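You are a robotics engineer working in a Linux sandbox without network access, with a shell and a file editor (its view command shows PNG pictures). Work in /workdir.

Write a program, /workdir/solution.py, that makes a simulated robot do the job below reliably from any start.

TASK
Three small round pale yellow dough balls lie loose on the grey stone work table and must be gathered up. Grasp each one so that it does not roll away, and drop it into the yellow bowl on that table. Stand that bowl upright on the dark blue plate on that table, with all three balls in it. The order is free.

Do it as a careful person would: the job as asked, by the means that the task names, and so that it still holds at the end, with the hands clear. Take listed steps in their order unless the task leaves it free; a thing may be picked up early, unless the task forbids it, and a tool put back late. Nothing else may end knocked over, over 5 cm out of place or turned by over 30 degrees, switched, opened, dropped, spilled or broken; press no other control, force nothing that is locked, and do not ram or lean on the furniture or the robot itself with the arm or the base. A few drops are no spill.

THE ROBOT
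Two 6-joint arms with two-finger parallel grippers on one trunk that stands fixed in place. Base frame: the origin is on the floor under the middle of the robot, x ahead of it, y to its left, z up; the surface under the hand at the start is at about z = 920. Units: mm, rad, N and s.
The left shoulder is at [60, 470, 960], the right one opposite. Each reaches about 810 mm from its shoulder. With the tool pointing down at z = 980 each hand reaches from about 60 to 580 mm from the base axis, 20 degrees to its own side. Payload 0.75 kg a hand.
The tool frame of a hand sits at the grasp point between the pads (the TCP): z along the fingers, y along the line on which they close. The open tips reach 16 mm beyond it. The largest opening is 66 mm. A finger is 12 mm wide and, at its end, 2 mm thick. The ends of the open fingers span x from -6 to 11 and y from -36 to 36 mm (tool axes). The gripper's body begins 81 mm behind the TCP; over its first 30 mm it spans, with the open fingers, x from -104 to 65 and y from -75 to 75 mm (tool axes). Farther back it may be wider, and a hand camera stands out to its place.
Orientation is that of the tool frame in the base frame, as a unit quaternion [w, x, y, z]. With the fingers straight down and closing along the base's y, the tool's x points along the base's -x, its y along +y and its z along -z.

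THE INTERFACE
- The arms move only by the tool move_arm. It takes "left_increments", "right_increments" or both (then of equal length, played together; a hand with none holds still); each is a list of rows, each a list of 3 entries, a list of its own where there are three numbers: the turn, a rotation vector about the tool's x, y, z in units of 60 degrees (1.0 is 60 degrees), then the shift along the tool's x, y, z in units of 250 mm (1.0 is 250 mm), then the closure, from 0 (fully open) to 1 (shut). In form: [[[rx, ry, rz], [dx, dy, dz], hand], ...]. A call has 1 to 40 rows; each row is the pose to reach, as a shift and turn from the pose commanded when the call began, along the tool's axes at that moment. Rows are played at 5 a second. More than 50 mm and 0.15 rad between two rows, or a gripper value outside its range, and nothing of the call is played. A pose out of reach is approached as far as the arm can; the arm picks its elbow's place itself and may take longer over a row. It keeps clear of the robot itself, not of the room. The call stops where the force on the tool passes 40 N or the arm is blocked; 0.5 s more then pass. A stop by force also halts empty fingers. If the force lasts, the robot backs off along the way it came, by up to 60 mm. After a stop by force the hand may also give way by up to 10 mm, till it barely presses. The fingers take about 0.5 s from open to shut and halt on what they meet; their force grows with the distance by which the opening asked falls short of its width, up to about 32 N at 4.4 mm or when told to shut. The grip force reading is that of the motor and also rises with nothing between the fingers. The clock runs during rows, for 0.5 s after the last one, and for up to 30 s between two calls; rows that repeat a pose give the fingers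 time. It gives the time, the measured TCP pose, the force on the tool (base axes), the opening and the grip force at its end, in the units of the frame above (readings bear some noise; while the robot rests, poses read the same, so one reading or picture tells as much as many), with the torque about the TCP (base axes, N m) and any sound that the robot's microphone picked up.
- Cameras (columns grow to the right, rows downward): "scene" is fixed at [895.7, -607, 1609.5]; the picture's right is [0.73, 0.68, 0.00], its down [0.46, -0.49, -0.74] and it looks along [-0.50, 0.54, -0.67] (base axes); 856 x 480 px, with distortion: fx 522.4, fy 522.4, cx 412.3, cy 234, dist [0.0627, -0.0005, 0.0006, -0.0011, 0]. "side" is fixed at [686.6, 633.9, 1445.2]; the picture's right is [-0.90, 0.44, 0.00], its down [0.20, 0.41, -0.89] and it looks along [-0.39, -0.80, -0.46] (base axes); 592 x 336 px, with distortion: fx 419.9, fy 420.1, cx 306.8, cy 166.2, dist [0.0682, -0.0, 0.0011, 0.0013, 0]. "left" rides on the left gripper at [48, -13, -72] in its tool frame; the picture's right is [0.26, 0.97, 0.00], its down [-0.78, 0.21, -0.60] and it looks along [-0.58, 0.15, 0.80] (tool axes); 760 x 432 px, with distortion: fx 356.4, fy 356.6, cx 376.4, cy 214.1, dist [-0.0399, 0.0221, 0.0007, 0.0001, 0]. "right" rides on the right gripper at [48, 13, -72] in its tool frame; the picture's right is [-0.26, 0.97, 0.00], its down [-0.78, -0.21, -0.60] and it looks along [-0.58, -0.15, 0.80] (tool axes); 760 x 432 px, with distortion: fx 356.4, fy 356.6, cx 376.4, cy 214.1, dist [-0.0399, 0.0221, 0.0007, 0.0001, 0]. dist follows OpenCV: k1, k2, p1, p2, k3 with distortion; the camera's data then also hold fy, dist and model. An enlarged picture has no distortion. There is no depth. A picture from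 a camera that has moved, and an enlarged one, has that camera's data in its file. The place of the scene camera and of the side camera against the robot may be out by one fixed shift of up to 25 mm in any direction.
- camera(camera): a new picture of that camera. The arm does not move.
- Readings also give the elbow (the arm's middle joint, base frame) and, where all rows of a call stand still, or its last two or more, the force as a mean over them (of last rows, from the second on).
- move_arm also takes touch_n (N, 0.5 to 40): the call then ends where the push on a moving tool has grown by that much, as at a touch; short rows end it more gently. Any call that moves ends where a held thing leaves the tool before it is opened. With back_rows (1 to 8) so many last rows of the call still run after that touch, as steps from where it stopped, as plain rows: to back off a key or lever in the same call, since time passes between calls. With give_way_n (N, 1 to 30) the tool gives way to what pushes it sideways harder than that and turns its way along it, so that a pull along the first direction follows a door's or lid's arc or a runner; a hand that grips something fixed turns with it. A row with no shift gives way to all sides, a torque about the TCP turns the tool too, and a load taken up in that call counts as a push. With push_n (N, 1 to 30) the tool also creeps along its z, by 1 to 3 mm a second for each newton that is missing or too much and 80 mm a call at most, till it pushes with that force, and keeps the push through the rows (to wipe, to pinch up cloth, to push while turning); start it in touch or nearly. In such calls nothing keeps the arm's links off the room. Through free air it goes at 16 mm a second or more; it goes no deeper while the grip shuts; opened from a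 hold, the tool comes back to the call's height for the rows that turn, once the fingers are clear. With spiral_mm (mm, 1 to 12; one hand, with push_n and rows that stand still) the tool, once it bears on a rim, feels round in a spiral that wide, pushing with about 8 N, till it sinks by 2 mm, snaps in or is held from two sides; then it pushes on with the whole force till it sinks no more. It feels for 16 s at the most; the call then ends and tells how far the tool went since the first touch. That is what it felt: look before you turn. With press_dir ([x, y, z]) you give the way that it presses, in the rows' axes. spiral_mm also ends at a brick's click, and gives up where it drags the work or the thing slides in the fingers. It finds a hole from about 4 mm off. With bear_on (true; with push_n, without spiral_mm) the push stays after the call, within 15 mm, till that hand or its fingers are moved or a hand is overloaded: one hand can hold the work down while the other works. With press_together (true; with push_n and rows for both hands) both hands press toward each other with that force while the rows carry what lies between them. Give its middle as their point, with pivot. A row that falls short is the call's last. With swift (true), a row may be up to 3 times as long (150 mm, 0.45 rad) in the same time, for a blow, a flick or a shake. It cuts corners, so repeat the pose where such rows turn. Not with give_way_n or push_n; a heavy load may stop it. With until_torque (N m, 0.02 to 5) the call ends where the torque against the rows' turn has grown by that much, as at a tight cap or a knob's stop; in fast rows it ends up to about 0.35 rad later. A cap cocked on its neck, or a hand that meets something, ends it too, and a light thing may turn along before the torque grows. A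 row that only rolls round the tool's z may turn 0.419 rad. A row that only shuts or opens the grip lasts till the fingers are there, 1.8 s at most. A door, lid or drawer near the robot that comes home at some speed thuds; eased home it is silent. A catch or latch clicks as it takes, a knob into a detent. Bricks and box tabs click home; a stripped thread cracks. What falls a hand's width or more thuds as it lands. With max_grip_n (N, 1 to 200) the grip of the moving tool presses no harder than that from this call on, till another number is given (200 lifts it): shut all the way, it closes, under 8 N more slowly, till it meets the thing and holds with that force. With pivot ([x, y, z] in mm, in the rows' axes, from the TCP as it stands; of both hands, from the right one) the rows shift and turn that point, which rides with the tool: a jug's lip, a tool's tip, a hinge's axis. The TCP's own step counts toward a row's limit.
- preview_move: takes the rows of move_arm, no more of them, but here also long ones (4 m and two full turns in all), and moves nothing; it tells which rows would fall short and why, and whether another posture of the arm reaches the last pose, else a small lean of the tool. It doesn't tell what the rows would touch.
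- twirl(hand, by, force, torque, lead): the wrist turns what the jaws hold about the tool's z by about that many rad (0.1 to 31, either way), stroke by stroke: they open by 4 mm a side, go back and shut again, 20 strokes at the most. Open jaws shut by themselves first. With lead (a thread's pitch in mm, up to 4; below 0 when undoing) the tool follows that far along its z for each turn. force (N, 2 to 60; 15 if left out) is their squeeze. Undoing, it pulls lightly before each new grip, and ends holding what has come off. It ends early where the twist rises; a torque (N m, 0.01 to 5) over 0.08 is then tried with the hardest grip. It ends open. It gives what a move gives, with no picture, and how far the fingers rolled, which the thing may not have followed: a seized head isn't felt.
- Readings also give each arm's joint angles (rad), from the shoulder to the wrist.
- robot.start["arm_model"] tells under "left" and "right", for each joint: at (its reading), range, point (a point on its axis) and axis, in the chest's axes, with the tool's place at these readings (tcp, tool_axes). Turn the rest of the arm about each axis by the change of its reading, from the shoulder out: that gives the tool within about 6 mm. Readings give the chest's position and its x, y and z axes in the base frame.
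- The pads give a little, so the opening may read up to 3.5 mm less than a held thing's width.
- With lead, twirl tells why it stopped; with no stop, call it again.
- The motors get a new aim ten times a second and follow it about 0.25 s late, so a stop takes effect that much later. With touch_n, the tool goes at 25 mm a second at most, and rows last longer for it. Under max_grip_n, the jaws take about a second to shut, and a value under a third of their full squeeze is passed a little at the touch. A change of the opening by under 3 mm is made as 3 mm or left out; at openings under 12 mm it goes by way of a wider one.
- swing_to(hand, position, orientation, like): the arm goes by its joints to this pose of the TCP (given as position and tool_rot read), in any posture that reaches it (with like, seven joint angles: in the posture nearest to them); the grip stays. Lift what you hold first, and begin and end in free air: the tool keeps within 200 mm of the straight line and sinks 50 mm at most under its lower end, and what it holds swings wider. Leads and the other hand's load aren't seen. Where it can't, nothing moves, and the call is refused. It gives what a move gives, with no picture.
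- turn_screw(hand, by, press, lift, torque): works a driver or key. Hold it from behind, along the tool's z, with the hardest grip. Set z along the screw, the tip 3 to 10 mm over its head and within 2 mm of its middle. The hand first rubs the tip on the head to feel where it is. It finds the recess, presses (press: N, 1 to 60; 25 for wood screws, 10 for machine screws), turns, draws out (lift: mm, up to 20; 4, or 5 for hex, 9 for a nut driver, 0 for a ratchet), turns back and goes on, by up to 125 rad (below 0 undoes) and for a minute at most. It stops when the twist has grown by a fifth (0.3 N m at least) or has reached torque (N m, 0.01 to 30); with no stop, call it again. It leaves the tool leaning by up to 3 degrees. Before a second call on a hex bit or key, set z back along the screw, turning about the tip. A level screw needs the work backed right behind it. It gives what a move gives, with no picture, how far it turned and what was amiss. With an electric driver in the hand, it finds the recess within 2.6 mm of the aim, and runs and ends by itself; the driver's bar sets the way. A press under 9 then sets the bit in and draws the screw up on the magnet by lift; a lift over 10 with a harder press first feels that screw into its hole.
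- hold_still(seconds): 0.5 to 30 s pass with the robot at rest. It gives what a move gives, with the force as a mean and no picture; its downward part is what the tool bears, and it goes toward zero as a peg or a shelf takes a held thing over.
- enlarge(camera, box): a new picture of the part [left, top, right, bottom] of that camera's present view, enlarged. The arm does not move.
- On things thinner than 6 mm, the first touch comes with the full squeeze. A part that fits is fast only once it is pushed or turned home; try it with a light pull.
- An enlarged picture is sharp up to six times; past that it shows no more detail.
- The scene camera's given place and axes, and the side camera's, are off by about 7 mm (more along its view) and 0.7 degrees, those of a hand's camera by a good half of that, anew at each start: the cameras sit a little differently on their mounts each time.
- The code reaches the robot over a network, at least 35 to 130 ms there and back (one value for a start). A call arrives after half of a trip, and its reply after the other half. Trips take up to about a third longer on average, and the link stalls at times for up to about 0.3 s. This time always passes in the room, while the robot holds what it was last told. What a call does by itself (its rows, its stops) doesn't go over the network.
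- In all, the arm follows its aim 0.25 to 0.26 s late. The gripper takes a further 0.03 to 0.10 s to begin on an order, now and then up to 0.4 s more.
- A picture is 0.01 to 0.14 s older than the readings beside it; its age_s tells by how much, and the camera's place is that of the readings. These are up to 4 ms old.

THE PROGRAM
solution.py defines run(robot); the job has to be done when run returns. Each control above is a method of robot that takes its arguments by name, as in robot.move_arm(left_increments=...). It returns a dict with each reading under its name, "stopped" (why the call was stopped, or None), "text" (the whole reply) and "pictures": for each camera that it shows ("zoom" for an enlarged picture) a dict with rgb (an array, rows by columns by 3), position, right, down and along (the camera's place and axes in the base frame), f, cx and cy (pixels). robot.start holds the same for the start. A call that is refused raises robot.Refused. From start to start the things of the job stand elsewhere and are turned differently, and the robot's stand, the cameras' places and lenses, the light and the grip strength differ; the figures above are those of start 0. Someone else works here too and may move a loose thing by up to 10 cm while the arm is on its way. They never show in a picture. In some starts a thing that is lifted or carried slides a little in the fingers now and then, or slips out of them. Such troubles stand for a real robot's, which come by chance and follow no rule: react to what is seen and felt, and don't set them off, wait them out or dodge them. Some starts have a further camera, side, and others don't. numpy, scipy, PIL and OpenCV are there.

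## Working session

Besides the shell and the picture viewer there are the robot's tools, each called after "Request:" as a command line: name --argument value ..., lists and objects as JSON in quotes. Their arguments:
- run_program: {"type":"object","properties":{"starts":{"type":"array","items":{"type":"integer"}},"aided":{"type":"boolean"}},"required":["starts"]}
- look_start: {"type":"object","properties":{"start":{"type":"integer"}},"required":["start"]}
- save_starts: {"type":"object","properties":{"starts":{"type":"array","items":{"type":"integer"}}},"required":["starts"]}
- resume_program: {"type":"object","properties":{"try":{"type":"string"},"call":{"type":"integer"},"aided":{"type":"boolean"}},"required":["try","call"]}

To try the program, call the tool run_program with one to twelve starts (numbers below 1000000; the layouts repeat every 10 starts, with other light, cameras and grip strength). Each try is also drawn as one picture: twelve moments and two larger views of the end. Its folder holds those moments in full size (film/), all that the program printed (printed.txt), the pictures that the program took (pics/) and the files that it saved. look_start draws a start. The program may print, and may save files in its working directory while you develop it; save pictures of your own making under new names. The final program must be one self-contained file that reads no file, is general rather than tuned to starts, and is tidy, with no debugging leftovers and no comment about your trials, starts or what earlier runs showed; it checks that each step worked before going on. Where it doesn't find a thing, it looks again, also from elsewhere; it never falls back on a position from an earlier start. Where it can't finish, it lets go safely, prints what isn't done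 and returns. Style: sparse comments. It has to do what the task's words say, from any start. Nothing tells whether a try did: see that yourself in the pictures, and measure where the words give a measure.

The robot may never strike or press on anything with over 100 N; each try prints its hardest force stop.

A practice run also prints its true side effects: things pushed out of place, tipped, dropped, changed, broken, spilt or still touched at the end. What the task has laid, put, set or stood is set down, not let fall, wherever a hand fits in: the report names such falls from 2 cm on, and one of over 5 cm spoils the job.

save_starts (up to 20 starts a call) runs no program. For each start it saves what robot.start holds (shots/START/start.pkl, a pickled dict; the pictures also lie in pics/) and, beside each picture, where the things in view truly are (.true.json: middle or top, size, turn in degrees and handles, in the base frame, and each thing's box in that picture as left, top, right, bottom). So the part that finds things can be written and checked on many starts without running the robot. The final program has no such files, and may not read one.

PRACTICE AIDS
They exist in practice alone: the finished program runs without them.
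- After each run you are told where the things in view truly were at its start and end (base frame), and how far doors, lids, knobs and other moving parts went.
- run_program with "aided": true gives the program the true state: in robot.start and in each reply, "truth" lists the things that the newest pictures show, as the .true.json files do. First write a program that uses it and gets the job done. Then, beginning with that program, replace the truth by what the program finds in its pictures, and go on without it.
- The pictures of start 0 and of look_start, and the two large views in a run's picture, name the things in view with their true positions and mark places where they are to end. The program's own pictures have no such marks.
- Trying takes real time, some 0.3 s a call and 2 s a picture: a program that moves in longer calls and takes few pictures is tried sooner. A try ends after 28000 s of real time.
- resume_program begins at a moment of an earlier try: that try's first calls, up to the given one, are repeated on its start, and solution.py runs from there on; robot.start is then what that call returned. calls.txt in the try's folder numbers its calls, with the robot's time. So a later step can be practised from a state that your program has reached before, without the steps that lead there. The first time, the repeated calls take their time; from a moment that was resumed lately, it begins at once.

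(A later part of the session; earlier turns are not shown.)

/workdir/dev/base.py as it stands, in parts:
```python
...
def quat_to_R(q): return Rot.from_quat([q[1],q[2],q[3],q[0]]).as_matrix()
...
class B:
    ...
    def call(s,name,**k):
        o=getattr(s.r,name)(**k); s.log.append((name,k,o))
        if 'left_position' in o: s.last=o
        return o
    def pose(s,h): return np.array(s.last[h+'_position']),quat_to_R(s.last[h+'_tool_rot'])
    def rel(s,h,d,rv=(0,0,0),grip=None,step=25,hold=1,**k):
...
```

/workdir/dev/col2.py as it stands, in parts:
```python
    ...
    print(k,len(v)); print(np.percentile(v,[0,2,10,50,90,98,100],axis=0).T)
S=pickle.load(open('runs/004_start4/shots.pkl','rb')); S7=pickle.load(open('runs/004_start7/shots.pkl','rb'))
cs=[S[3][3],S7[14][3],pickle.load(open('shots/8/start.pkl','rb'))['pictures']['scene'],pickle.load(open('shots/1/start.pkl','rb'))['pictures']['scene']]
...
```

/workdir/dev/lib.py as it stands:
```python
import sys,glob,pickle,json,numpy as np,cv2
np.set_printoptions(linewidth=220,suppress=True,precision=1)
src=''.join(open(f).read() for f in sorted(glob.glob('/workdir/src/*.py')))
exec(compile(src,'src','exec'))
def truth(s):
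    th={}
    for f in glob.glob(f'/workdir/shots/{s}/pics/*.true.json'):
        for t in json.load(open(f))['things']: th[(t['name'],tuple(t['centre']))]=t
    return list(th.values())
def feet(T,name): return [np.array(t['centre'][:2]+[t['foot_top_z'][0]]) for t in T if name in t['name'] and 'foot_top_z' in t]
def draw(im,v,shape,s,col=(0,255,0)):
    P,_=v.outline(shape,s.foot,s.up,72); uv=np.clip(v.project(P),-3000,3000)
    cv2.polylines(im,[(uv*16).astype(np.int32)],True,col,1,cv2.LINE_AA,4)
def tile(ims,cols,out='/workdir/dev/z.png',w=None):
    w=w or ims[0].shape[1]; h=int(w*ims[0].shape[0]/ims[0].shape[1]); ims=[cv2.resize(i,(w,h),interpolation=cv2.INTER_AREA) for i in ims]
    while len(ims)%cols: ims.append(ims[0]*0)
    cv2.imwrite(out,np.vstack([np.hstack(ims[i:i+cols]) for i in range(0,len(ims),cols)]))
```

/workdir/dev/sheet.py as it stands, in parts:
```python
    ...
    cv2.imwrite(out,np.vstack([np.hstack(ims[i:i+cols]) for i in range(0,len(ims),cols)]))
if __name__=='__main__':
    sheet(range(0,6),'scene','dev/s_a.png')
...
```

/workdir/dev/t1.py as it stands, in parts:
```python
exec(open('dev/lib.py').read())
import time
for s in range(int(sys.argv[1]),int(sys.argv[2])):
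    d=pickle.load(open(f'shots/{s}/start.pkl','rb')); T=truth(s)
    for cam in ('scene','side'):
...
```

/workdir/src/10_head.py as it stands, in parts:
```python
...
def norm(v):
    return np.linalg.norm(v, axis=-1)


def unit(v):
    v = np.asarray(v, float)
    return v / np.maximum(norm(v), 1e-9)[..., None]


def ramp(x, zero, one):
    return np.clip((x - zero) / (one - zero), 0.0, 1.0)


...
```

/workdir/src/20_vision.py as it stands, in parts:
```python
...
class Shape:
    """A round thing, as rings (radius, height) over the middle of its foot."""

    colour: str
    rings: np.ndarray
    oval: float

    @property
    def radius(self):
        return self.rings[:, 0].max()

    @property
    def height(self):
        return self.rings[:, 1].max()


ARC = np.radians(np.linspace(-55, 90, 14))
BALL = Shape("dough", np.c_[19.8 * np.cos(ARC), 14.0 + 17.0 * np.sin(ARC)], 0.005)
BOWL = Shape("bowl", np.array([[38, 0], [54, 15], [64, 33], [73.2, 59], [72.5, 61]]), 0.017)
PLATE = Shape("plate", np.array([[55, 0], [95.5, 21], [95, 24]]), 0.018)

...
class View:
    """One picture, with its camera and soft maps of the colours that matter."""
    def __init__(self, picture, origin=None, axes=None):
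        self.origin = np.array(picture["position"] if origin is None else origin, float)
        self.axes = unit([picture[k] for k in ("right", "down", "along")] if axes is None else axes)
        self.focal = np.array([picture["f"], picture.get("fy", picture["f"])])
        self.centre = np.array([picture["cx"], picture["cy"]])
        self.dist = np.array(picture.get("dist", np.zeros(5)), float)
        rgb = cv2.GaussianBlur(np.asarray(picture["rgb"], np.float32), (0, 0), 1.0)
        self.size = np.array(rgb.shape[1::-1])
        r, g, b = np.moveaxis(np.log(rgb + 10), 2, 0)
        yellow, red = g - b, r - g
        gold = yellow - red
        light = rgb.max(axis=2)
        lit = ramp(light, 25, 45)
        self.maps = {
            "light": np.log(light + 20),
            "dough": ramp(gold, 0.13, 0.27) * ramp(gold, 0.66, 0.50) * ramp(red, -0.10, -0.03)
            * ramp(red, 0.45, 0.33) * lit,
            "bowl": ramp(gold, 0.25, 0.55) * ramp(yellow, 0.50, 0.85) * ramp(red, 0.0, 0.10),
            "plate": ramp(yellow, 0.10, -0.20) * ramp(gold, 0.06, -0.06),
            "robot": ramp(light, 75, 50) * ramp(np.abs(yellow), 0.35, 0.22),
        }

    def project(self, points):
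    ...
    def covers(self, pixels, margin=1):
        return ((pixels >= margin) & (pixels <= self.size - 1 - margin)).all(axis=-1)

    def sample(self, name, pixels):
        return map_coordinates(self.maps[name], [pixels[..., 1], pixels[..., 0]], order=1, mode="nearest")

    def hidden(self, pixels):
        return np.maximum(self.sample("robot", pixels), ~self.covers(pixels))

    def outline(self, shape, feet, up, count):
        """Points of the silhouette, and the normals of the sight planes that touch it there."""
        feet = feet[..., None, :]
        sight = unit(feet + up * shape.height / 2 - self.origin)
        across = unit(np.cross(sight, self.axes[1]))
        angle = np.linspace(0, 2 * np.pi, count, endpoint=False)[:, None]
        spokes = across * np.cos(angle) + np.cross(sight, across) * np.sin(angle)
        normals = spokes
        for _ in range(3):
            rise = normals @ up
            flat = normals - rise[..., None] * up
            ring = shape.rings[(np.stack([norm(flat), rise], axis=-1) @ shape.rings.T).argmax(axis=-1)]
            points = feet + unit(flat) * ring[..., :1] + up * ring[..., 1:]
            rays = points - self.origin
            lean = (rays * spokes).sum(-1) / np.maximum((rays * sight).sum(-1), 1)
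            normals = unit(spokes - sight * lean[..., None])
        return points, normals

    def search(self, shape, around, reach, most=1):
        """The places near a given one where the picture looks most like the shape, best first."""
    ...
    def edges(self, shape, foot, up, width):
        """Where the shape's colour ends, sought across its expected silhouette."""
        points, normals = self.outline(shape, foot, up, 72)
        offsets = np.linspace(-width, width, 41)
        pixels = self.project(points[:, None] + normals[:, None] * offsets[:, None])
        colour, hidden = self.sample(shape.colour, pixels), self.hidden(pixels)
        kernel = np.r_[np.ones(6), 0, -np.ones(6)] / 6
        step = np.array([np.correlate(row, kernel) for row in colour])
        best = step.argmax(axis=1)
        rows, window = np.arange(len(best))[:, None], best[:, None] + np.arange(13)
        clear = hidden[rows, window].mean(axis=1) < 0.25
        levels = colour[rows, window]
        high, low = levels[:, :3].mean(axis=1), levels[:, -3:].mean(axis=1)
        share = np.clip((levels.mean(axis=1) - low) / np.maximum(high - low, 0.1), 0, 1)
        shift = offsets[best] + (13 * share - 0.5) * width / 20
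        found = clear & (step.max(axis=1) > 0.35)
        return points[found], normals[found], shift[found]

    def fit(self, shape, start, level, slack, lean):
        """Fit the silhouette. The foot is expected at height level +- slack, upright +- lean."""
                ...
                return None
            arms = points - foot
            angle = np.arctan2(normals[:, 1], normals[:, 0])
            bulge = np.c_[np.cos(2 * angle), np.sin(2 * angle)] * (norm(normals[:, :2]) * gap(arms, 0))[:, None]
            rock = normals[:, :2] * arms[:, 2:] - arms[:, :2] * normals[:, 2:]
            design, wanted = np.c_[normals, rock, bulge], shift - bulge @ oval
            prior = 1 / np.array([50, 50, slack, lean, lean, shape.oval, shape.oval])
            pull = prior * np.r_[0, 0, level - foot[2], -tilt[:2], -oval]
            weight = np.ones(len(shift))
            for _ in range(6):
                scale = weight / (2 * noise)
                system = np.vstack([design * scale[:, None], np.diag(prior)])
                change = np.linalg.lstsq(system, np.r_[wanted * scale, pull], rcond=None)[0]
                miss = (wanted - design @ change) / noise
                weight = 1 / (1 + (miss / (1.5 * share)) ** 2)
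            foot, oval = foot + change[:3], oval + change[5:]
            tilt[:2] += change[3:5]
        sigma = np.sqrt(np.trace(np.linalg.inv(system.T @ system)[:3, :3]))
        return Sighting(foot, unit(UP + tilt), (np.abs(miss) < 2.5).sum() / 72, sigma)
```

```bash
cd /workdir; cat > dev/prof.py <<'E'
exec(open('dev/lib.py').read())
def load_png(f):
    p=json.load(open(f.replace('.png','.json'))); p['rgb']=cv2.imread(f)[:,:,::-1]; return p
items={'bowl':[],'plate':[],'ball':[]}
for run in ('runs/004_start4','runs/004_start7'):
    for i,(tag,h,pose,c,T,w) in enumerate(pickle.load(open(run+'/shots.pkl','rb'))):
        if tag=='grip': continue
        v=View(c)
        if tag.startswith(('bowl','rim')): items['bowl'].append((v,feet(T,'bowl')[0],run[-1]+tag))
        if tag.startswith('ball'): items['ball'].append((v,min(feet(T,'ball'),key=lambda b:norm(np.cross(b+[0,0,15]-pose[0],pose[1][:,2]))),run[-1]+h+tag))
        if tag.startswith(('bowl','rim')) and feet(T,'plate') and v.covers(v.project(feet(T,'plate')[0])): items['plate'].append((v,feet(T,'plate')[0],run[-1]+tag))
r='runs/002_start12/pics/'
items['bowl']+=[(View(load_png(r+'001_zoom.png')),np.array([359,15,920.]),'zoom'),(View(load_png(r+'015_zoom.png')),np.array([359,15,920.]),'zoomside')]
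items['plate']+=[(View(load_png(r+'002_zoom.png')),np.array([583,-143,920.]),'zoom')]
items['ball']+=[(View(load_png(r+'003_zoom.png')),np.array([622,229,920.]),'zoom'),(View(load_png(r+'015_zoom.png')),np.array([622,229,920.]),'zoomside')]
if __name__=='__main__':
  name=sys.argv[1]; sh={'bowl':BOWL,'plate':PLATE,'ball':BALL}[name]; ims=[]; E=[]
  for v,t,tag in items[name]:
    pl=v.search(sh,t,30); f=v.fit(sh,pl[0],TABLE,10,0.04) if pl else None
    if f is None: print(tag,'none'); continue
    P,N,sft=v.edges(sh,f.foot,f.up,5)
    E.append((N,((P-f.foot)*N).sum(1)+sft,f))
    print(tag,f.foot-t,np.degrees(f.up[:2]),'sup %.2f sig %.1f'%(f.support,f.sigma))
  if name!='plate':
    el=np.concatenate([np.degrees(np.arcsin(N@f.up)) for N,_,f in E]); res=np.concatenate([s-(np.c_[np.sqrt(1-(N@f.up)**2),N@f.up]@sh.rings.T).max(1) for N,s,f in E])
    print([(a,round(float(np.median(res[(el>=a)&(el<a+10)])),1)) for a in range(-90,90,10) if ((el>=a)&(el<a+10)).sum()>3])
E
python3 dev/prof.py bowl; python3 dev/prof.py ball; python3 dev/prof.py plate
```

```text
4bowl180 [ 9.  -6.1  0.1] [3.9 3.6] sup 0.54 sig 4.2
4bowl110 [10.9 -2.7 -0.2] [ 1.5 -0.4] sup 0.56 sig 2.8
4bowl180 [-4.2  6.4 -0.3] [0.3 0.4] sup 0.46 sig 3.6
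4bowl110 [-2.7  5.7 -1.2] [-0.1 -0. ] sup 0.57 sig 2.5
4rim120 [ 6.6  2.8 -8.5] [-0.4 -1.9] sup 0.46 sig 5.1
4rim50 [ 7.8 -0.1 -6.3] [-0.1 -2. ] sup 0.49 sig 4.0
4rim120 [ 6.7  2.5 -8.2] [-0.4 -1.8] sup 0.46 sig 5.1
4rim120 [-4.8  7.9 -4.9] [0.5 1. ] sup 0.62 sig 2.9
4rim50 [-3.3  8.2 -4.8] [-0.1  1.1] sup 0.64 sig 2.3
4rim120 [-4.8  7.7 -4.9] [0.5 1. ] sup 0.60 sig 2.9
7bowl180 [  0.8   7.6 -11.2] [ 3.3 -0.2] sup 0.58 sig 3.8
7bowl110 [  8.5   7.8 -13.1] [2.3 0.3] sup 0.58 sig 2.9
7bowl180 [-24.1 -24.7   0.7] [-0.1  0.1] sup 0.17 sig 7.0
7bowl110 [-6.5 -6.5  6.7] [0.4 0.3] sup 0.53 sig 2.4
7rim120 [-4.2 -0.1  3.7] [-1.1 -0.4] sup 0.44 sig 5.7
7rim50 [-5.  -0.2  5.4] [-1. -1.] sup 0.46 sig 4.1
7rim120 [-3.9 -0.1  3.9] [-0.8 -0.2] sup 0.44 sig 6.0
7rim120 [ 0.8 -0.8  3.3] [-0.1  0.7] sup 0.60 sig 3.3
7rim50 [ 1.5 -1.5  5.5] [-0.1  1. ] sup 0.51 sig 2.7
7rim120 [ 0.9 -1.   3.4] [-0.   0.7] sup 0.60 sig 3.3
zoom [  7.6 -17.8   4.1] [-0.2  0.5] sup 0.62 sig 9.6
zoomside [-3.8  3.2  6.8] [0.8 1. ] sup 0.58 sig 11.1
[(-70, 1.2), (-60, 1.0), (-50, 0.4), (-40, -0.8), (-30, 0.0), (-20, 0.4), (-10, -0.0), (0, -0.2), (10, 0.2), (20, 0.4), (30, 0.1), (40, -0.1), (50, -0.1), (60, -0.3), (70, -0.0)]
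4leftball160 [-6.8 -5.4  6.5] [-0.9  0.8] sup 0.93 sig 2.2
4leftball100 [-3.1 -2.9  6.2] [-1.1  0.8] sup 0.94 sig 1.7
4leftball60 [-0.8 -1.6  5.5] [-0.7  0.6] sup 0.93 sig 1.4
4leftball35 [ 1.1 -0.6  5.2] [-0.3  0.5] sup 0.97 sig 1.2
4leftball60 [-0.6 -1.2  5.4] [-0.7  0.7] sup 0.89 sig 1.4
4leftball100 [-3.2 -2.9  6.2] [-1.   0.9] sup 0.94 sig 1.7
4rightball160 [-2.2  6.1 -0.6] [ 0.2 -0.1] sup 0.68 sig 2.6
4rightball100 [-1.1  5.  -0.3] [-0.2 -0.5] sup 0.72 sig 2.0
4rightball60 [ 0.   4.7 -0.8] [-0.4 -0.6] sup 0.83 sig 1.5
4rightball35 [ 1.5  4.6 -1.6] [-0.6 -0.5] sup 0.88 sig 1.4
4rightball60 [ 0.1  4.7 -0.8] [-0.4 -0.5] sup 0.82 sig 1.5
4rightball100 [-2.   4.7  0.8] [-0.2 -0.3] sup 0.65 sig 2.2
7leftball160 [-5.1  8.2  2.4] [-0.1  0.1] sup 0.78 sig 1.9
7leftball100 [-1.2  8.2  0.4] [-0.8  0.6] sup 0.79 sig 1.7
7leftball60 [ 2.1  8.7 -2.4] [-0.5  0.2] sup 0.79 sig 1.4
7leftball35 [ 4.   8.8 -2.1] [-0.9  0.5] sup 0.92 sig 1.3
7leftball60 [ 1.3  8.9 -0.4] [-0.7  0.3] sup 0.92 sig 1.4
7leftball100 [-1.2  8.4  0.1] [-0.8  0.4] sup 0.78 sig 1.7
7rightball160 [-4.3 -4.7  4.5] [-0.1  0. ] sup 0.57 sig 2.5
7rightball100 [-4.  -6.4  8.1] [-0.2 -0.3] sup 0.57 sig 2.1
7rightball60 [-3.6 -6.5  8. ] [-0.4 -0.1] sup 0.65 sig 1.6
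7rightball35 [-3.5 -6.9  8.5] [-0.2 -0.3] sup 0.62 sig 1.4
7rightball60 [-3.9 -6.4  8.7] [-0.4 -0.2] sup 0.61 sig 1.7
7rightball100 [-4.1 -6.2  8.1] [-0.3 -0.2] sup 0.53 sig 2.2
zoom [  9.1 -11.5  10.2] [-0.5  1. ] sup 0.88 sig 7.5
zoomside [11.  -1.1 17.8] [ 0.6 -0.7] sup 0.96 sig 8.3
[(-60, 0.2), (-50, 0.2), (-40, 0.3), (-30, 0.2), (-20, 0.0), (-10, -0.2), (0, -0.3), (10, -0.4), (20, -0.3), (30, 0.2), (40, 0.3), (50, 0.2), (60, 0.2)]
4bowl180 none
4bowl110 none
4bowl180 [-12.6   8.   -3.5] [ 0.5 -0.8] sup 0.31 sig 14.3
4bowl110 [-13.9   5.8  -3.4] [ 1.  -0.8] sup 0.18 sig 18.0
4rim120 [-12.2   4.9  -4.5] [ 1.2 -0.5] sup 0.44 sig 14.4
4rim50 [-10.9   4.8  -5.1] [ 1.6 -0.7] sup 0.47 sig 16.9
4rim120 [-11.7   4.5  -4.4] [ 1.3 -0.6] sup 0.44 sig 14.4
7bowl180 [-13.4  38.6 -11.2] [ 2.2 -2.6] sup 0.31 sig 13.0
7bowl110 [-26.1  60.   -4.6] [ 1.8 -1.5] sup 0.11 sig 22.1
7bowl180 none
7bowl110 none
7rim120 [-4.  -3.7  1.8] [ 0.2 -1.2] sup 0.46 sig 7.9
7rim50 [ 0.1 -7.2  1. ] [ 0.1 -1.3] sup 0.53 sig 7.6
7rim120 [-1.  -5.1  0.4] [ 0.2 -1.5] sup 0.46 sig 8.0
zoom [  9.5 -14.7   7.4] [0.3 0.2] sup 0.53 sig 14.5
```

```bash
cd /workdir; cat > dev/prof2.py <<'E'
import sys; sys.argv=['x']; __name__='m'
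exec(open('dev/prof.py').read())
ims=[]
for name,sh,idx in (('bowl',BOWL,(1,11,20,21,8,15)),('plate',PLATE,(2,12,14))):
    for i in idx:
        v,t,tag=items[name][i]; pl=v.search(sh,t,30); f=v.fit(sh,pl[0],TABLE,10,0.04)
        m=v.maps[sh.colour]; im=(np.exp(v.maps['light'])-20).astype(np.uint8); im=np.dstack([im,im,im])*0.6+m[...,None]*[0,0,100]; im=im.astype(np.uint8).copy()
        draw(im,v,sh,f); P,N,s=v.edges(sh,f.foot,f.up,6)
        for u in v.project(P+N*s[:,None]): cv2.circle(im,tuple(u.astype(int)),2,(0,255,255),-1)
        ims.append(im)
tile(ims,3,w=600)
E
python3 dev/prof2.py
```

```text
(no output)
```

View /workdir/dev/z.png

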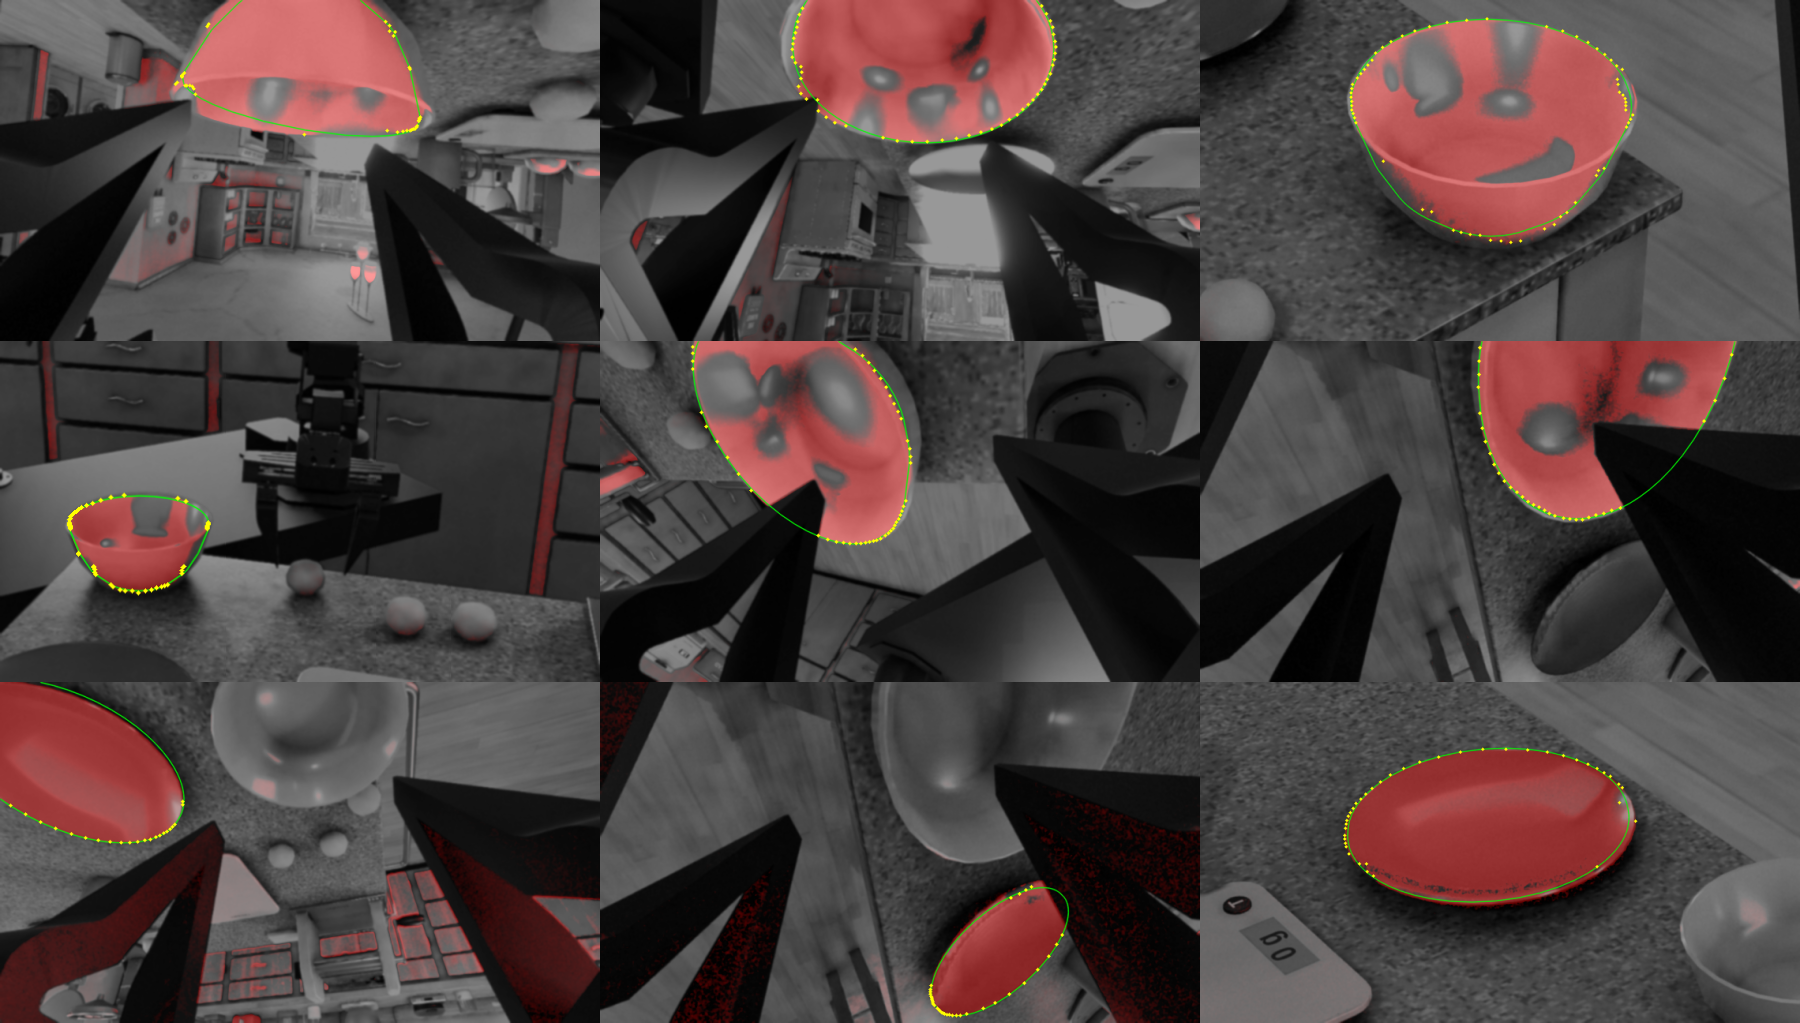

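```bash
cd /workdir; python3 - <<'E'
s=open('src/20_vision.py').read()
s=s.replace('''            "plate": ramp(yellow, 0.10, -0.20) * ramp(gold, 0.06, -0.06),
            "robot": ramp(light, 75, 50) * ramp(np.abs(yellow), 0.35, 0.22),''','''            "glaze": ramp(gold, 0.10, 0.34) * ramp(red, -0.05, 0.03) * lit,
            "plate": ramp(yellow, 0.08, -0.25) * ramp(gold, 0.10, -0.02),
            "robot": ramp(light, 55, 35) * ramp(np.abs(yellow), 0.40, 0.28),''')
s=s.replace("    colour: str\n","    colour: str\n    edge: str\n")
s=s.replace('Shape("dough",','Shape("dough", "dough",').replace('Shape("bowl",','Shape("bowl", "glaze",').replace('Shape("plate",','Shape("plate", "plate",')
s=s.replace("colour, hidden = self.sample(shape.colour, pixels)","colour, hidden = self.sample(shape.edge, pixels)")
s=s.replace("[[38, 0], [54, 15], [64, 33], [73.2, 59], [72.5, 61]]","[[40, 0], [50, 9], [58, 19], [65, 33], [70, 47], [73.4, 59], [72.5, 61]]")
open('src/20_vision.py','w').write(s)
E
sed -i 's/m=v.maps\[sh.colour\]/m=v.maps[sh.edge]/' dev/prof2.py
python3 dev/prof.py bowl; python3 dev/prof2.py
cat > dev/grip.py <<'E'
exec(open('dev/lib.py').read())
from base import quat_to_R
def load_png(f):
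    p=json.load(open(f.replace('.png','.json'))); p['rgb']=cv2.imread(f)[:,:,::-1]; return p
ims=[]
for s,h in ((14,'right'),(12,'right'),(11,'left')):
    d=pickle.load(open(f'shots/{s}/start.pkl','rb')); v=View(d['pictures']['scene']); p=np.array(d[h+'_position']); R=quat_to_R(d[h+'_tool_rot'])
    u=v.project(p+[0,0,70]).astype(int); k=4; x0,y0=max(0,u[0]-85),max(0,u[1]-75)
    im=cv2.resize(((d['pictures']['scene']['rgb'][y0:y0+150,x0:x0+150+20,::-1]/255.)**0.55*255).astype(np.uint8),None,fx=k,fy=k,interpolation=cv2.INTER_CUBIC)
    def box(lo,hi,col):
        C=np.array([[x,y,z] for x in (lo[0],hi[0]) for y in (lo[1],hi[1]) for z in (lo[2],hi[2])],float); U=((v.project(p+C@R.T)-[x0,y0]+.5)*k).astype(int)
        for i in range(8):
            for b in (1,2,4):
                if not i&b: cv2.line(im,tuple(U[i]),tuple(U[i|b]),col,1)
    box((-32,-75,-111),(32,75,-81),(0,255,0)); box((-104,-22,-130),(-55,22,-81),(0,0,255)); box((38,0,-85),(65,26,-62),(255,0,255)); box((-2,33,15),(8,35,16),(0,255,255)); box((-2,-35,15),(8,-33,16),(0,255,255))
    ims.append(cv2.resize(im,(600,530)))
a=cv2.imread('dev/z.png'); cv2.imwrite('dev/z.png',np.vstack([a[:682],np.hstack(ims)]))
E
PYTHONPATH=dev python3 dev/grip.py
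```

```text
4bowl180 [ 7.6 -6.   3.4] [5.6 4. ] sup 0.65 sig 3.7
4bowl110 [ 9.5  0.8 -0.7] [ 0.4 -0.8] sup 0.47 sig 2.7
4bowl180 [-5.2  5.4  2.9] [ 0.2 -0.1] sup 0.54 sig 3.4
4bowl110 [-3.   5.4  0.5] [ 0.3 -0.3] sup 0.60 sig 2.5
4rim120 [ 4.5  1.5 -5.1] [-0.1 -1.5] sup 0.49 sig 5.2
4rim50 [ 6.  -0.6 -4.3] [-0.1 -1.6] sup 0.49 sig 4.2
4rim120 [ 4.5  1.2 -4.9] [-0.2 -1.5] sup 0.50 sig 5.1
4rim120 [-5.5  8.2 -3.8] [0.1 0.7] sup 0.65 sig 2.8
4rim50 [-4.8  5.1 -2.8] [0.7 0.7] sup 0.50 sig 2.5
4rim120 [-5.7  7.2 -3.4] [0.2 0.6] sup 0.68 sig 2.8
7bowl180 [-3.6 13.7 -4.6] [ 1.2 -0.6] sup 0.58 sig 4.1
7bowl110 [ 5.9  8.6 -9.1] [3.  0.2] sup 0.60 sig 2.8
7bowl180 [-6.7 -6.4  8.7] [0.3 0.7] sup 0.54 sig 3.2
7bowl110 [-6.6 -6.8  7.7] [0.4 0.4] sup 0.53 sig 2.3
7rim120 [-4.3 -1.4  6. ] [-0.4 -1. ] sup 0.35 sig 5.7
7rim50 [-4.4 -0.3  5.9] [-0.9 -1.5] sup 0.46 sig 5.1
7rim120 [-3.5 -1.4  5.7] [-0.4 -1. ] sup 0.38 sig 5.5
7rim120 [ 0.3 -2.6  5.7] [0.1 0.7] sup 0.57 sig 3.2
7rim50 [ 1.1 -6.7  8.1] [0.9 0.6] sup 0.46 sig 2.9
7rim120 [ 0.2 -4.2  6.6] [0.5 0.7] sup 0.57 sig 3.7
zoom [ 5.1  1.3 16.9] [-0.6  1.4] sup 0.78 sig 9.3
zoomside [ 5.7 -0.6 11.6] [1.4 0.1] sup 0.76 sig 10.8
[(-60, 1.3), (-50, 0.6), (-40, -0.6), (-30, -0.3), (-20, 0.4), (-10, -0.2), (0, -0.2), (10, 0.1), (20, 0.5), (30, 0.2), (40, -0.2), (50, -0.1), (60, -0.0), (70, -0.4)]Traceback (most recent call last):
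  File "/workdir/dev/grip.py", line 1, in <module>
    exec(open('dev/lib.py').read())
    ~~~~^^^^^^^^^^^^^^^^^^^^^^^^^^^
  File "<string>", line 1, in <module>
ModuleNotFoundError: No module named 'cv2'
```

View /workdir/dev/z.png

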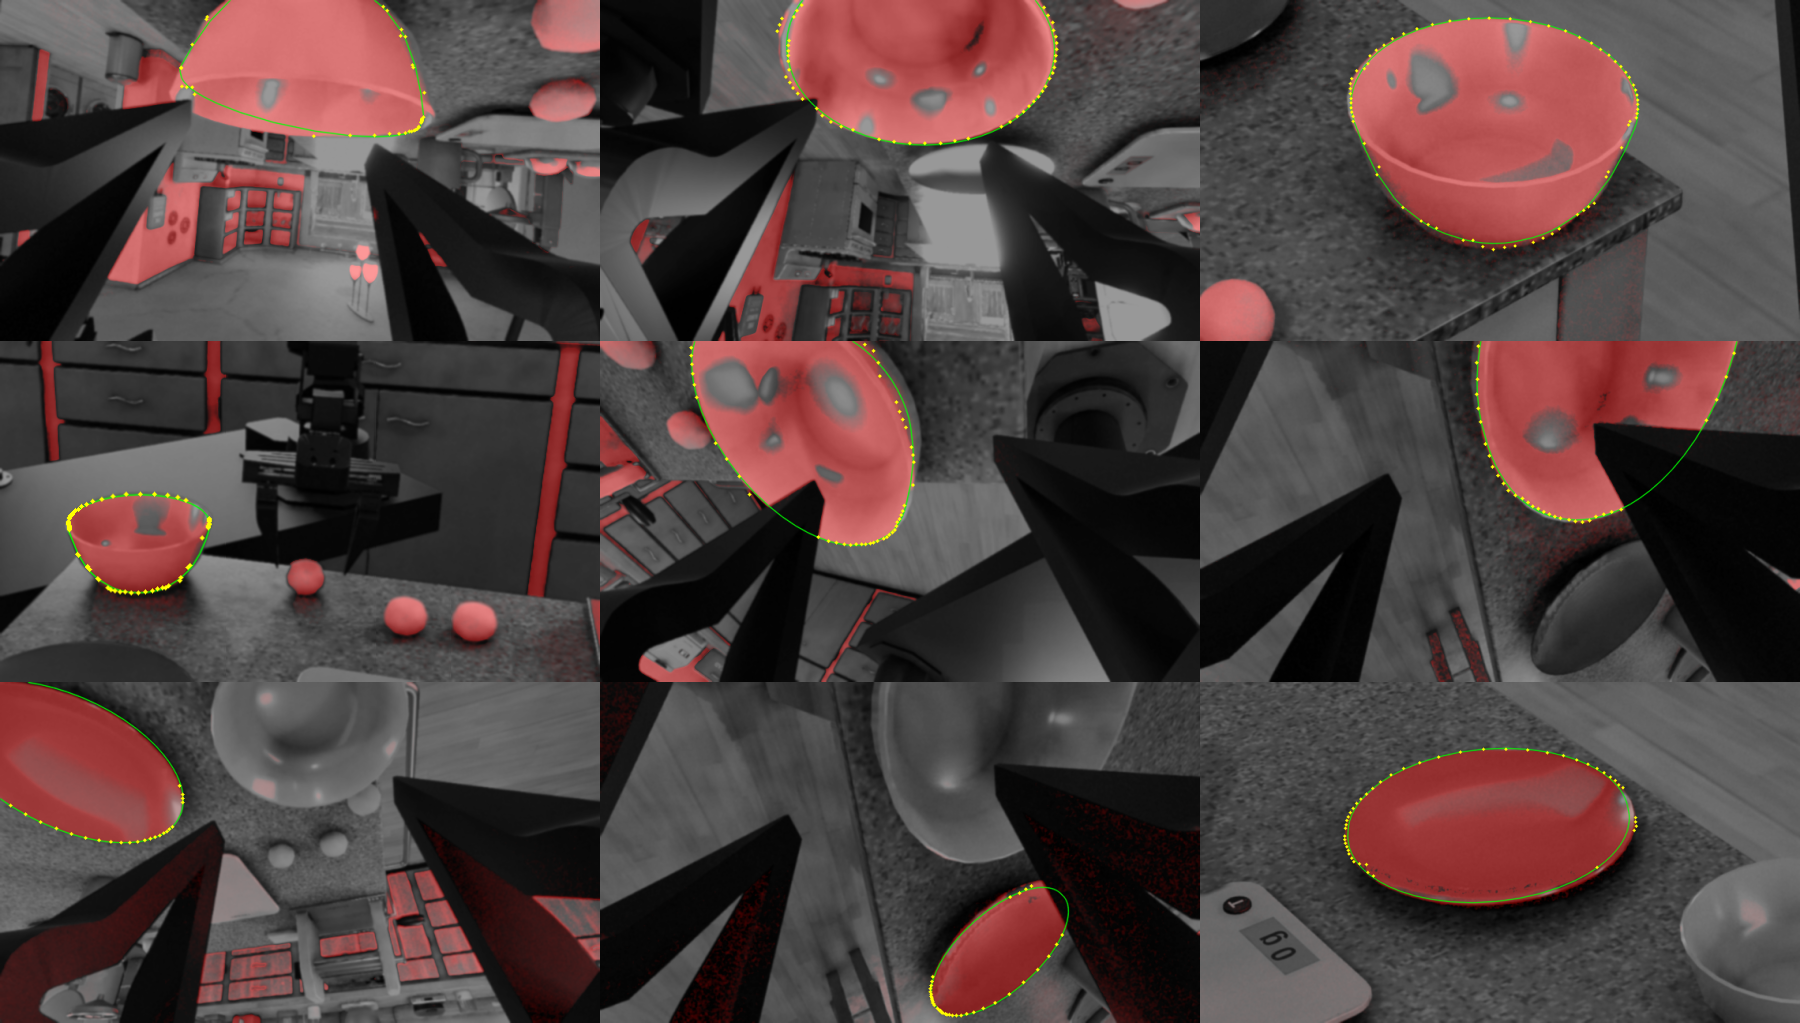

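```bash
cd /workdir; sed -i "s/^from base import/sys.path.insert(0,'dev')\nfrom base import/; s/^a=cv2.imread.*/cv2.imwrite('dev\/z.png',np.hstack(ims))/" dev/grip.py; python3 dev/grip.py
```

```text
(no output)
```

View /workdir/dev/z.png

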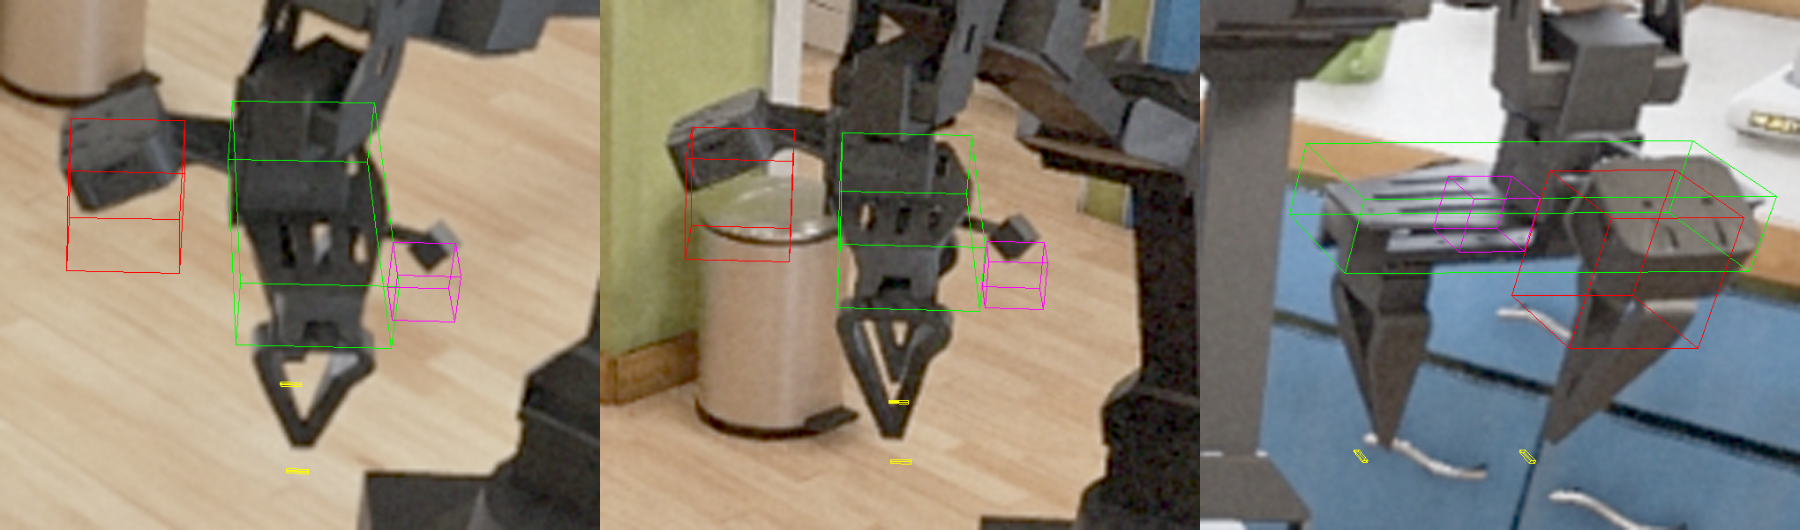

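```bash
cd /workdir; python3 - <<'E'
s=open('src/20_vision.py').read()
a=s.index("        across = unit(np.cross(sight, self.axes[1]))"); b=s.index("        normals = spokes\n")
s=s[:a]+'''        across = unit(np.cross(sight, up + 0.01 * self.axes[1]))
        steep = np.abs(sight @ up)[..., None]
        aspect = np.minimum(1, steep + np.sqrt(1 - steep ** 2) * shape.height / (2 * shape.radius))
        angle = np.linspace(0, 2 * np.pi, count, endpoint=False)[:, None]
        spokes = unit(across * aspect * np.cos(angle) + np.cross(sight, across) * np.sin(angle))
'''+s[b:]
s=s.replace('''            weight = np.ones(len(shift))
            for _ in range(6):
                scale = weight / (2 * noise)''','''            # Glossy walls lose their colour when seen edge-on, so rims count for more.
            trust = np.where((shape is BALL) | (arms @ up > 0.8 * shape.height), 1.0, 0.4)
            weight = np.ones(len(shift))
            for _ in range(6):
                scale = trust * weight / (2 * noise)''')
s=s.replace("miss = (wanted - design @ change) / noise","miss = trust * (wanted - design @ change) / noise")
s=s.replace('''            "glaze":''','''            "stone": ramp(gold, 0.26, 0.18) * ramp(red, 0.26, 0.20) * ramp(yellow, -0.2, -0.1) * lit,
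            "glaze":''')
s=s.rstrip()+'''

    def silhouette(self, shape, foot, grow=0.0):
        points, normals = self.outline(shape, foot, UP, 40)
        pixels = self.project(points + normals * grow)
        mask = np.zeros(self.size[::-1], np.uint8)
        return cv2.fillPoly(mask, [np.clip(pixels[pixels[:, 0] > -9e3], -3e3, 3e3).astype(np.int32)], 1)

    def find(self, shape, around, reach, slack=1.0, lean=0.01):
        """The best sighting of the bowl or the plate, or None."""
        fits = [self.fit(shape, place, around[2], slack, lean) for place in self.search(shape, around, reach, 2)]
        fits = [f for f in fits if f and self.confirms(shape, f)]
        return max(fits, key=lambda f: f.support, default=None)

    def confirms(self, shape, sighting):
        points, normals = self.outline(shape, sighting.foot, sighting.up, 48)
        middle = sighting.foot + sighting.up * shape.height / 2
        core = self.project(np.vstack([middle + (points - middle) * share for share in (0.3, 0.55, 0.8)]))
        ring = self.project(points + normals * 12)
        inside, outside = 1 - self.hidden(core), 1 - self.hidden(ring)
        if sighting.support < 0.25 or inside.mean() < 0.25:
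            return False
        filled = np.average(self.sample(shape.edge, core), weights=inside)
        spill = np.average(self.sample(shape.colour, ring), weights=outside + 1e-3)
        agrees = sighting.support / max(outside.mean(), 0.3)
        return filled > 0.65 and spill < 0.2 and agrees > 0.5

    def balls(self, around, reach, bowl=None, slack=1.0):
        """Loose balls on the table, the most convincing first."""
        self.maps["covered"] = np.zeros(self.size[::-1]) if bowl is None else 1.0 * self.silhouette(BOWL, bowl, 3)
        found = []
        for place in self.search(BALL, around, reach, 25):
            seen = self.fit(BALL, place, around[2], slack, 0.02)
            if seen is None or any(gap(seen.foot, other.foot) < 30 for _, other in found):
                continue
            points, normals = self.outline(BALL, seen.foot, UP, 32)
            middle = seen.foot + UP * BALL.height / 2
            core = self.project(np.vstack([middle + (points - middle) * share for share in (0.2, 0.45, 0.7)]))
            ring = self.project(np.vstack([points + normals * 8, points + normals * 16]))
            inside, outside = (1 - np.maximum(self.hidden(p), self.sample("covered", p)) for p in (core, ring))
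            if inside.mean() < 0.5 or outside.mean() < 0.3:
                continue
            filled = np.average(self.sample("dough", core), weights=inside)
            ground = np.average(self.sample("stone", ring), weights=outside)
            bright = np.average(self.sample("bowl", ring), weights=outside)
            agrees = min(1, seen.support / outside.mean())
            seen.stats = (filled, ground, bright, agrees, inside.mean())
            if filled > 0.5 and ground > 0.2 and agrees > 0.3:
                found.append((filled * agrees * (0.5 + ground / 2) * (1 - bright), seen))
        return [seen for _, seen in sorted(found, key=lambda pair: -pair[0])]


FINGER_END = np.array([[11.9, 9.8, -4.0], [8.2, 0.0, 16.0], [-2.1, 0.0, 16.0], [-5.9, 0.0, -4.0]])


def mount_error(view, position, axes, opening):
    """How far a hand camera sits from its stated place, by where the finger ends appear."""
    points, normals = [], []
    for side in (-1, 1):
        corners = position + ((FINGER_END + [0, opening / 2, 0]) * [1, side, 1]) @ axes.T
        pixels = view.project(corners)
        for i in range(3):
            normal = unit((pixels[i + 1] - pixels[i])[::-1] * [1, -1])
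            normal *= np.sign(normal @ (pixels[i] + pixels[i + 1] - 2 * pixels.mean(axis=0)))
            points.append(np.linspace(corners[i], corners[i + 1], 12)[1:-1])
            normals.append(np.tile(normal, (10, 1)))
    points, normals = np.vstack(points), np.vstack(normals)
    shift = np.zeros(3)
    for span, step, band in ((13.5, 1.5, 5.0), (2.0, 0.5, 2.5), (0.75, 0.25, 1.2)):
        steps = np.arange(-span, span + 0.01, step)
        shifts = shift + np.stack(np.meshgrid(steps, steps, steps), axis=-1).reshape(-1, 3)
        pixels = view.project(points - (shifts @ axes.T)[:, None])
        contrast = view.sample("light", pixels + band * normals) - view.sample("light", pixels - band * normals)
        best = np.tanh(contrast / 0.7).mean(axis=1).argmax()
        shift = shifts[best]
    sharp = (contrast[best] > 0.12).reshape(6, 10).mean(axis=1)
    return shift if sharp.min() >= 0.5 and sharp.mean() > 0.85 else None


'''
open('src/20_vision.py','w').write(s)
E
cat > dev/t1.py <<'E'
exec(open('dev/lib.py').read())
import time
good=[];bad=[]
for s in range(int(sys.argv[1]),int(sys.argv[2])):
    d=pickle.load(open(f'shots/{s}/start.pkl','rb')); T=truth(s)
    for cam in ('scene','side'):
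        if cam not in d['pictures']: continue
        v=View(d['pictures'][cam]); C=np.array([520,0,TABLE]); out=''
        bo=v.find(BOWL,C,480); pl=v.find(PLATE,C,480); bs=v.balls(C,480,bo.foot if bo else None)
        E=[]
        for n,f in (('bowl',bo),('plate',pl)):
            if f is None: out+=' NO'+n
            else:
                e=f.foot-feet(T,n)[0]; E.append(e[:2])
                if norm(e)>70: out+=' FALSE'+n
        off=np.mean(E,0) if E else np.zeros(2); k=0
        for b in bs:
            e=min((b.foot-t for t in feet(T,'ball')),key=lambda e:norm(e[:2]-off))[:2]
            if norm(e-off)<25: good.append(b.stats); k+=1; E.append(e)
            else: bad.append(b.stats+(s,*b.foot[:2]))
        if k<3: out+=' balls%d'%k
        E=np.array(E); sp=norm(E-E.mean(0)).max()
        if out or sp>10: print(s,cam,out,'off',off.round(),'spread %.0f'%sp)
np.set_printoptions(precision=2)
print(np.percentile(good,[0,2,10,50],axis=0)); bad=np.array(bad); print(len(bad)); print(bad[np.argsort(-bad[:,0]*bad[:,3])][:25])
E
python3 dev/t1.py 0 40
cat > dev/t2.py <<'E'
exec(open('dev/lib.py').read())
out=[]
for s in range(40):
    d=pickle.load(open(f'shots/{s}/start.pkl','rb'))
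    for h in HANDS:
        R=Rotation.from_quat(np.roll(d[h+'_tool_rot'],-1)).as_matrix()
        m=mount_error(View(d['pictures'][h]),np.array(d[h+'_position']),R,d[h+'_width'])
        if m is None: print(s,h,None)
        else: out.append(m)
print(np.mean(out,0),np.std(out,0),np.abs(out).max(0))
for run in ('runs/004_start4','runs/004_start7'):
    for h in HANDS:
        print([mount_error(View(c),*pose,w) for tag,hh,pose,c,T,w in pickle.load(open(run+'/shots.pkl','rb')) if hh==h and w>30][1::2])
E
python3 dev/t2.py
```

```text
0 scene  NOplate off [-58.  25.] spread 9
6 scene  off [-13. -34.] spread 11
7 side  off [-1. -3.] spread 16
8 side  off [-16.  34.] spread 16
9 side  off [-29. -17.] spread 19
10 side  off [-35.  24.] spread 12
12 side  off [-18.   9.] spread 10
16 side  balls2 off [-24. -41.] spread 24
18 side  NOplate off [11.  1.] spread 15
19 scene  NObowl off [-2.  8.] spread 3
19 side  balls1 off [16. -8.] spread 31
23 side  NOplate off [-8. 12.] spread 3
26 scene  off [-39. -13.] spread 15
26 side  NOplate off [-34.  33.] spread 14
29 side  off [-28.  -8.] spread 12
30 side  NOplate off [-26.  25.] spread 16
33 scene  off [-9. -5.] spread 11
34 scene  NOplate off [5. 8.] spread 4
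37 scene  off [-4. -7.] spread 12
38 side  NObowl off [-25.  11.] spread 10
[[0.64 0.46 0.   0.44 1.  ]
 [0.78 0.53 0.   0.52 1.  ]
 [0.93 0.69 0.   0.61 1.  ]
 [1.   0.99 0.   0.94 1.  ]]
161
[[  1.     0.65   0.     1.     1.    19.   541.95 267.23]
 [  0.96   0.79   0.     1.     1.    19.   445.24 164.17]
 [  0.99   0.36   0.4    0.81   1.     1.   699.16 284.61]
 [  0.99   0.62   0.07   0.78   1.     8.   613.34 433.53]
 [  0.87   0.49   0.2    0.81   0.53   6.   890.78 223.02]
 [  0.98   1.     0.     0.68   1.    16.   570.31  97.92]
 [  1.     0.56   0.3    0.66   0.73   4.   907.39 129.44]
 [  1.     0.42   0.11   0.65   1.    18.   392.68 395.59]
 [  0.96   0.51   0.1    0.65   1.    26.   922.29 204.54]
 [  1.     0.5    0.14   0.61   1.    14.   519.96   1.92]
 [  1.     0.55   0.06   0.61   1.    38.   602.69 425.49]
 [  1.     0.59   0.07   0.6    1.    25.   987.2  204.01]
 [  0.93   0.21   0.39   0.64   1.    30.   712.68 439.96]
 [  1.     0.65   0.02   0.59   1.    28.   566.02 386.71]
 [  1.     0.55   0.09   0.57   1.    11.   870.58 158.64]
 [  0.88   0.64   0.23   0.64   1.     7.   771.34 201.35]
 [  0.86   0.27   0.37   0.65   0.96  38.   203.39 -53.06]
 [  0.99   0.55   0.04   0.57   1.    10.   873.9  184.75]
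 [  0.98   0.34   0.37   0.57   1.    18.   468.89 311.35]
 [  0.95   0.5    0.08   0.58   1.    10.   825.57 216.62]
 [  1.     0.42   0.12   0.55   1.     8.   563.12 381.97]
 [  1.     0.63   0.03   0.54   1.    28.   616.79 409.91]
 [  0.91   0.27   0.56   0.59   1.     1.   837.48 192.92]
 [  0.99   0.5    0.16   0.54   1.    25.   930.86 225.88]
 [  1.     0.58   0.01   0.53   1.     1.   883.47 148.47]]
18 left None
19 left None
[-0.3 -0.7  0.2] [3.3 2.6 3.7] [8.5 7.5 8. ]
[array([4.5, 4.8, 0.8]), array([4.2, 5. , 1. ]), array([4. , 5. , 1.2]), array([4.2, 5. , 1. ]), None]
[array([ 2.2, -2.5, -3.2]), array([ 2.8, -2.2, -3.5]), array([ 2.8, -2.8, -3.2]), array([ 2.5, -2.5, -3.2]), array([ 2.8, -2.5, -3. ]), array([ 2.5, -1.8, -3.2]), array([ 3.5, -2.8, -3.2]), array([ 3.5, -2.5, -3.5])]
[array([ 4.5, -3.2, -4.5]), array([ 4. , -3. , -4.2]), array([ 4.2, -3. , -4. ]), array([ 4. , -3. , -4.2]), array([ 4., -3., -4.])]
[array([-6.2,  0.8,  7.5]), array([-6.2,  0.8,  7.5]), array([-6. ,  0.8,  8. ]), array([-6. ,  0.5,  7.8]), array([-6.5,  0.5,  7.2]), array([-6. ,  0.5,  8. ]), None, None]
```

```bash
cd /workdir; cat > dev/t3.py <<'E'
exec(open('dev/lib.py').read())
ims=[]
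for s,cam in ((0,'scene'),(19,'scene'),(34,'scene'),(19,'side'),(18,'side'),(16,'side'),(1,'scene'),(8,'scene'),(38,'side')):
    d=pickle.load(open(f'shots/{s}/start.pkl','rb')); v=View(d['pictures'][cam]); C=np.array([520,0,TABLE]); im=d['pictures'][cam]['rgb'][:,:,::-1].copy()
    for sh in (BOWL,PLATE):
        for p in v.search(sh,C,480,1):
            f=v.fit(sh,p,TABLE,1,0.01)
            if f:
                ok=v.confirms(sh,f); draw(im,v,sh,f,(0,255,0) if ok else (0,0,255))
                if not ok:
                    pts,n=v.outline(sh,f.foot,f.up,48); ring=v.project(pts+n*12); print(s,cam,sh.colour,'sup %.2f out %.2f spill %.2f'%(f.support,1-v.hidden(ring).mean(),v.sample(sh.colour,ring).mean()))
    bo=v.find(BOWL,C,480)
    for b in v.balls(C,480,bo.foot if bo else None): draw(im,v,BALL,b,(255,0,255))
    ims.append(cv2.resize(im,(856,480)))
tile(ims,3,w=620)
E
python3 dev/t3.py
```

```text
0 scene plate sup 0.46 out 0.92 spill 0.36
19 scene bowl sup 0.43 out 0.61 spill 0.13
34 scene plate sup 0.43 out 0.87 spill 0.00
18 side plate sup 0.58 out 0.71 spill 0.02
38 side bowl sup 0.46 out 0.69 spill 0.18
```

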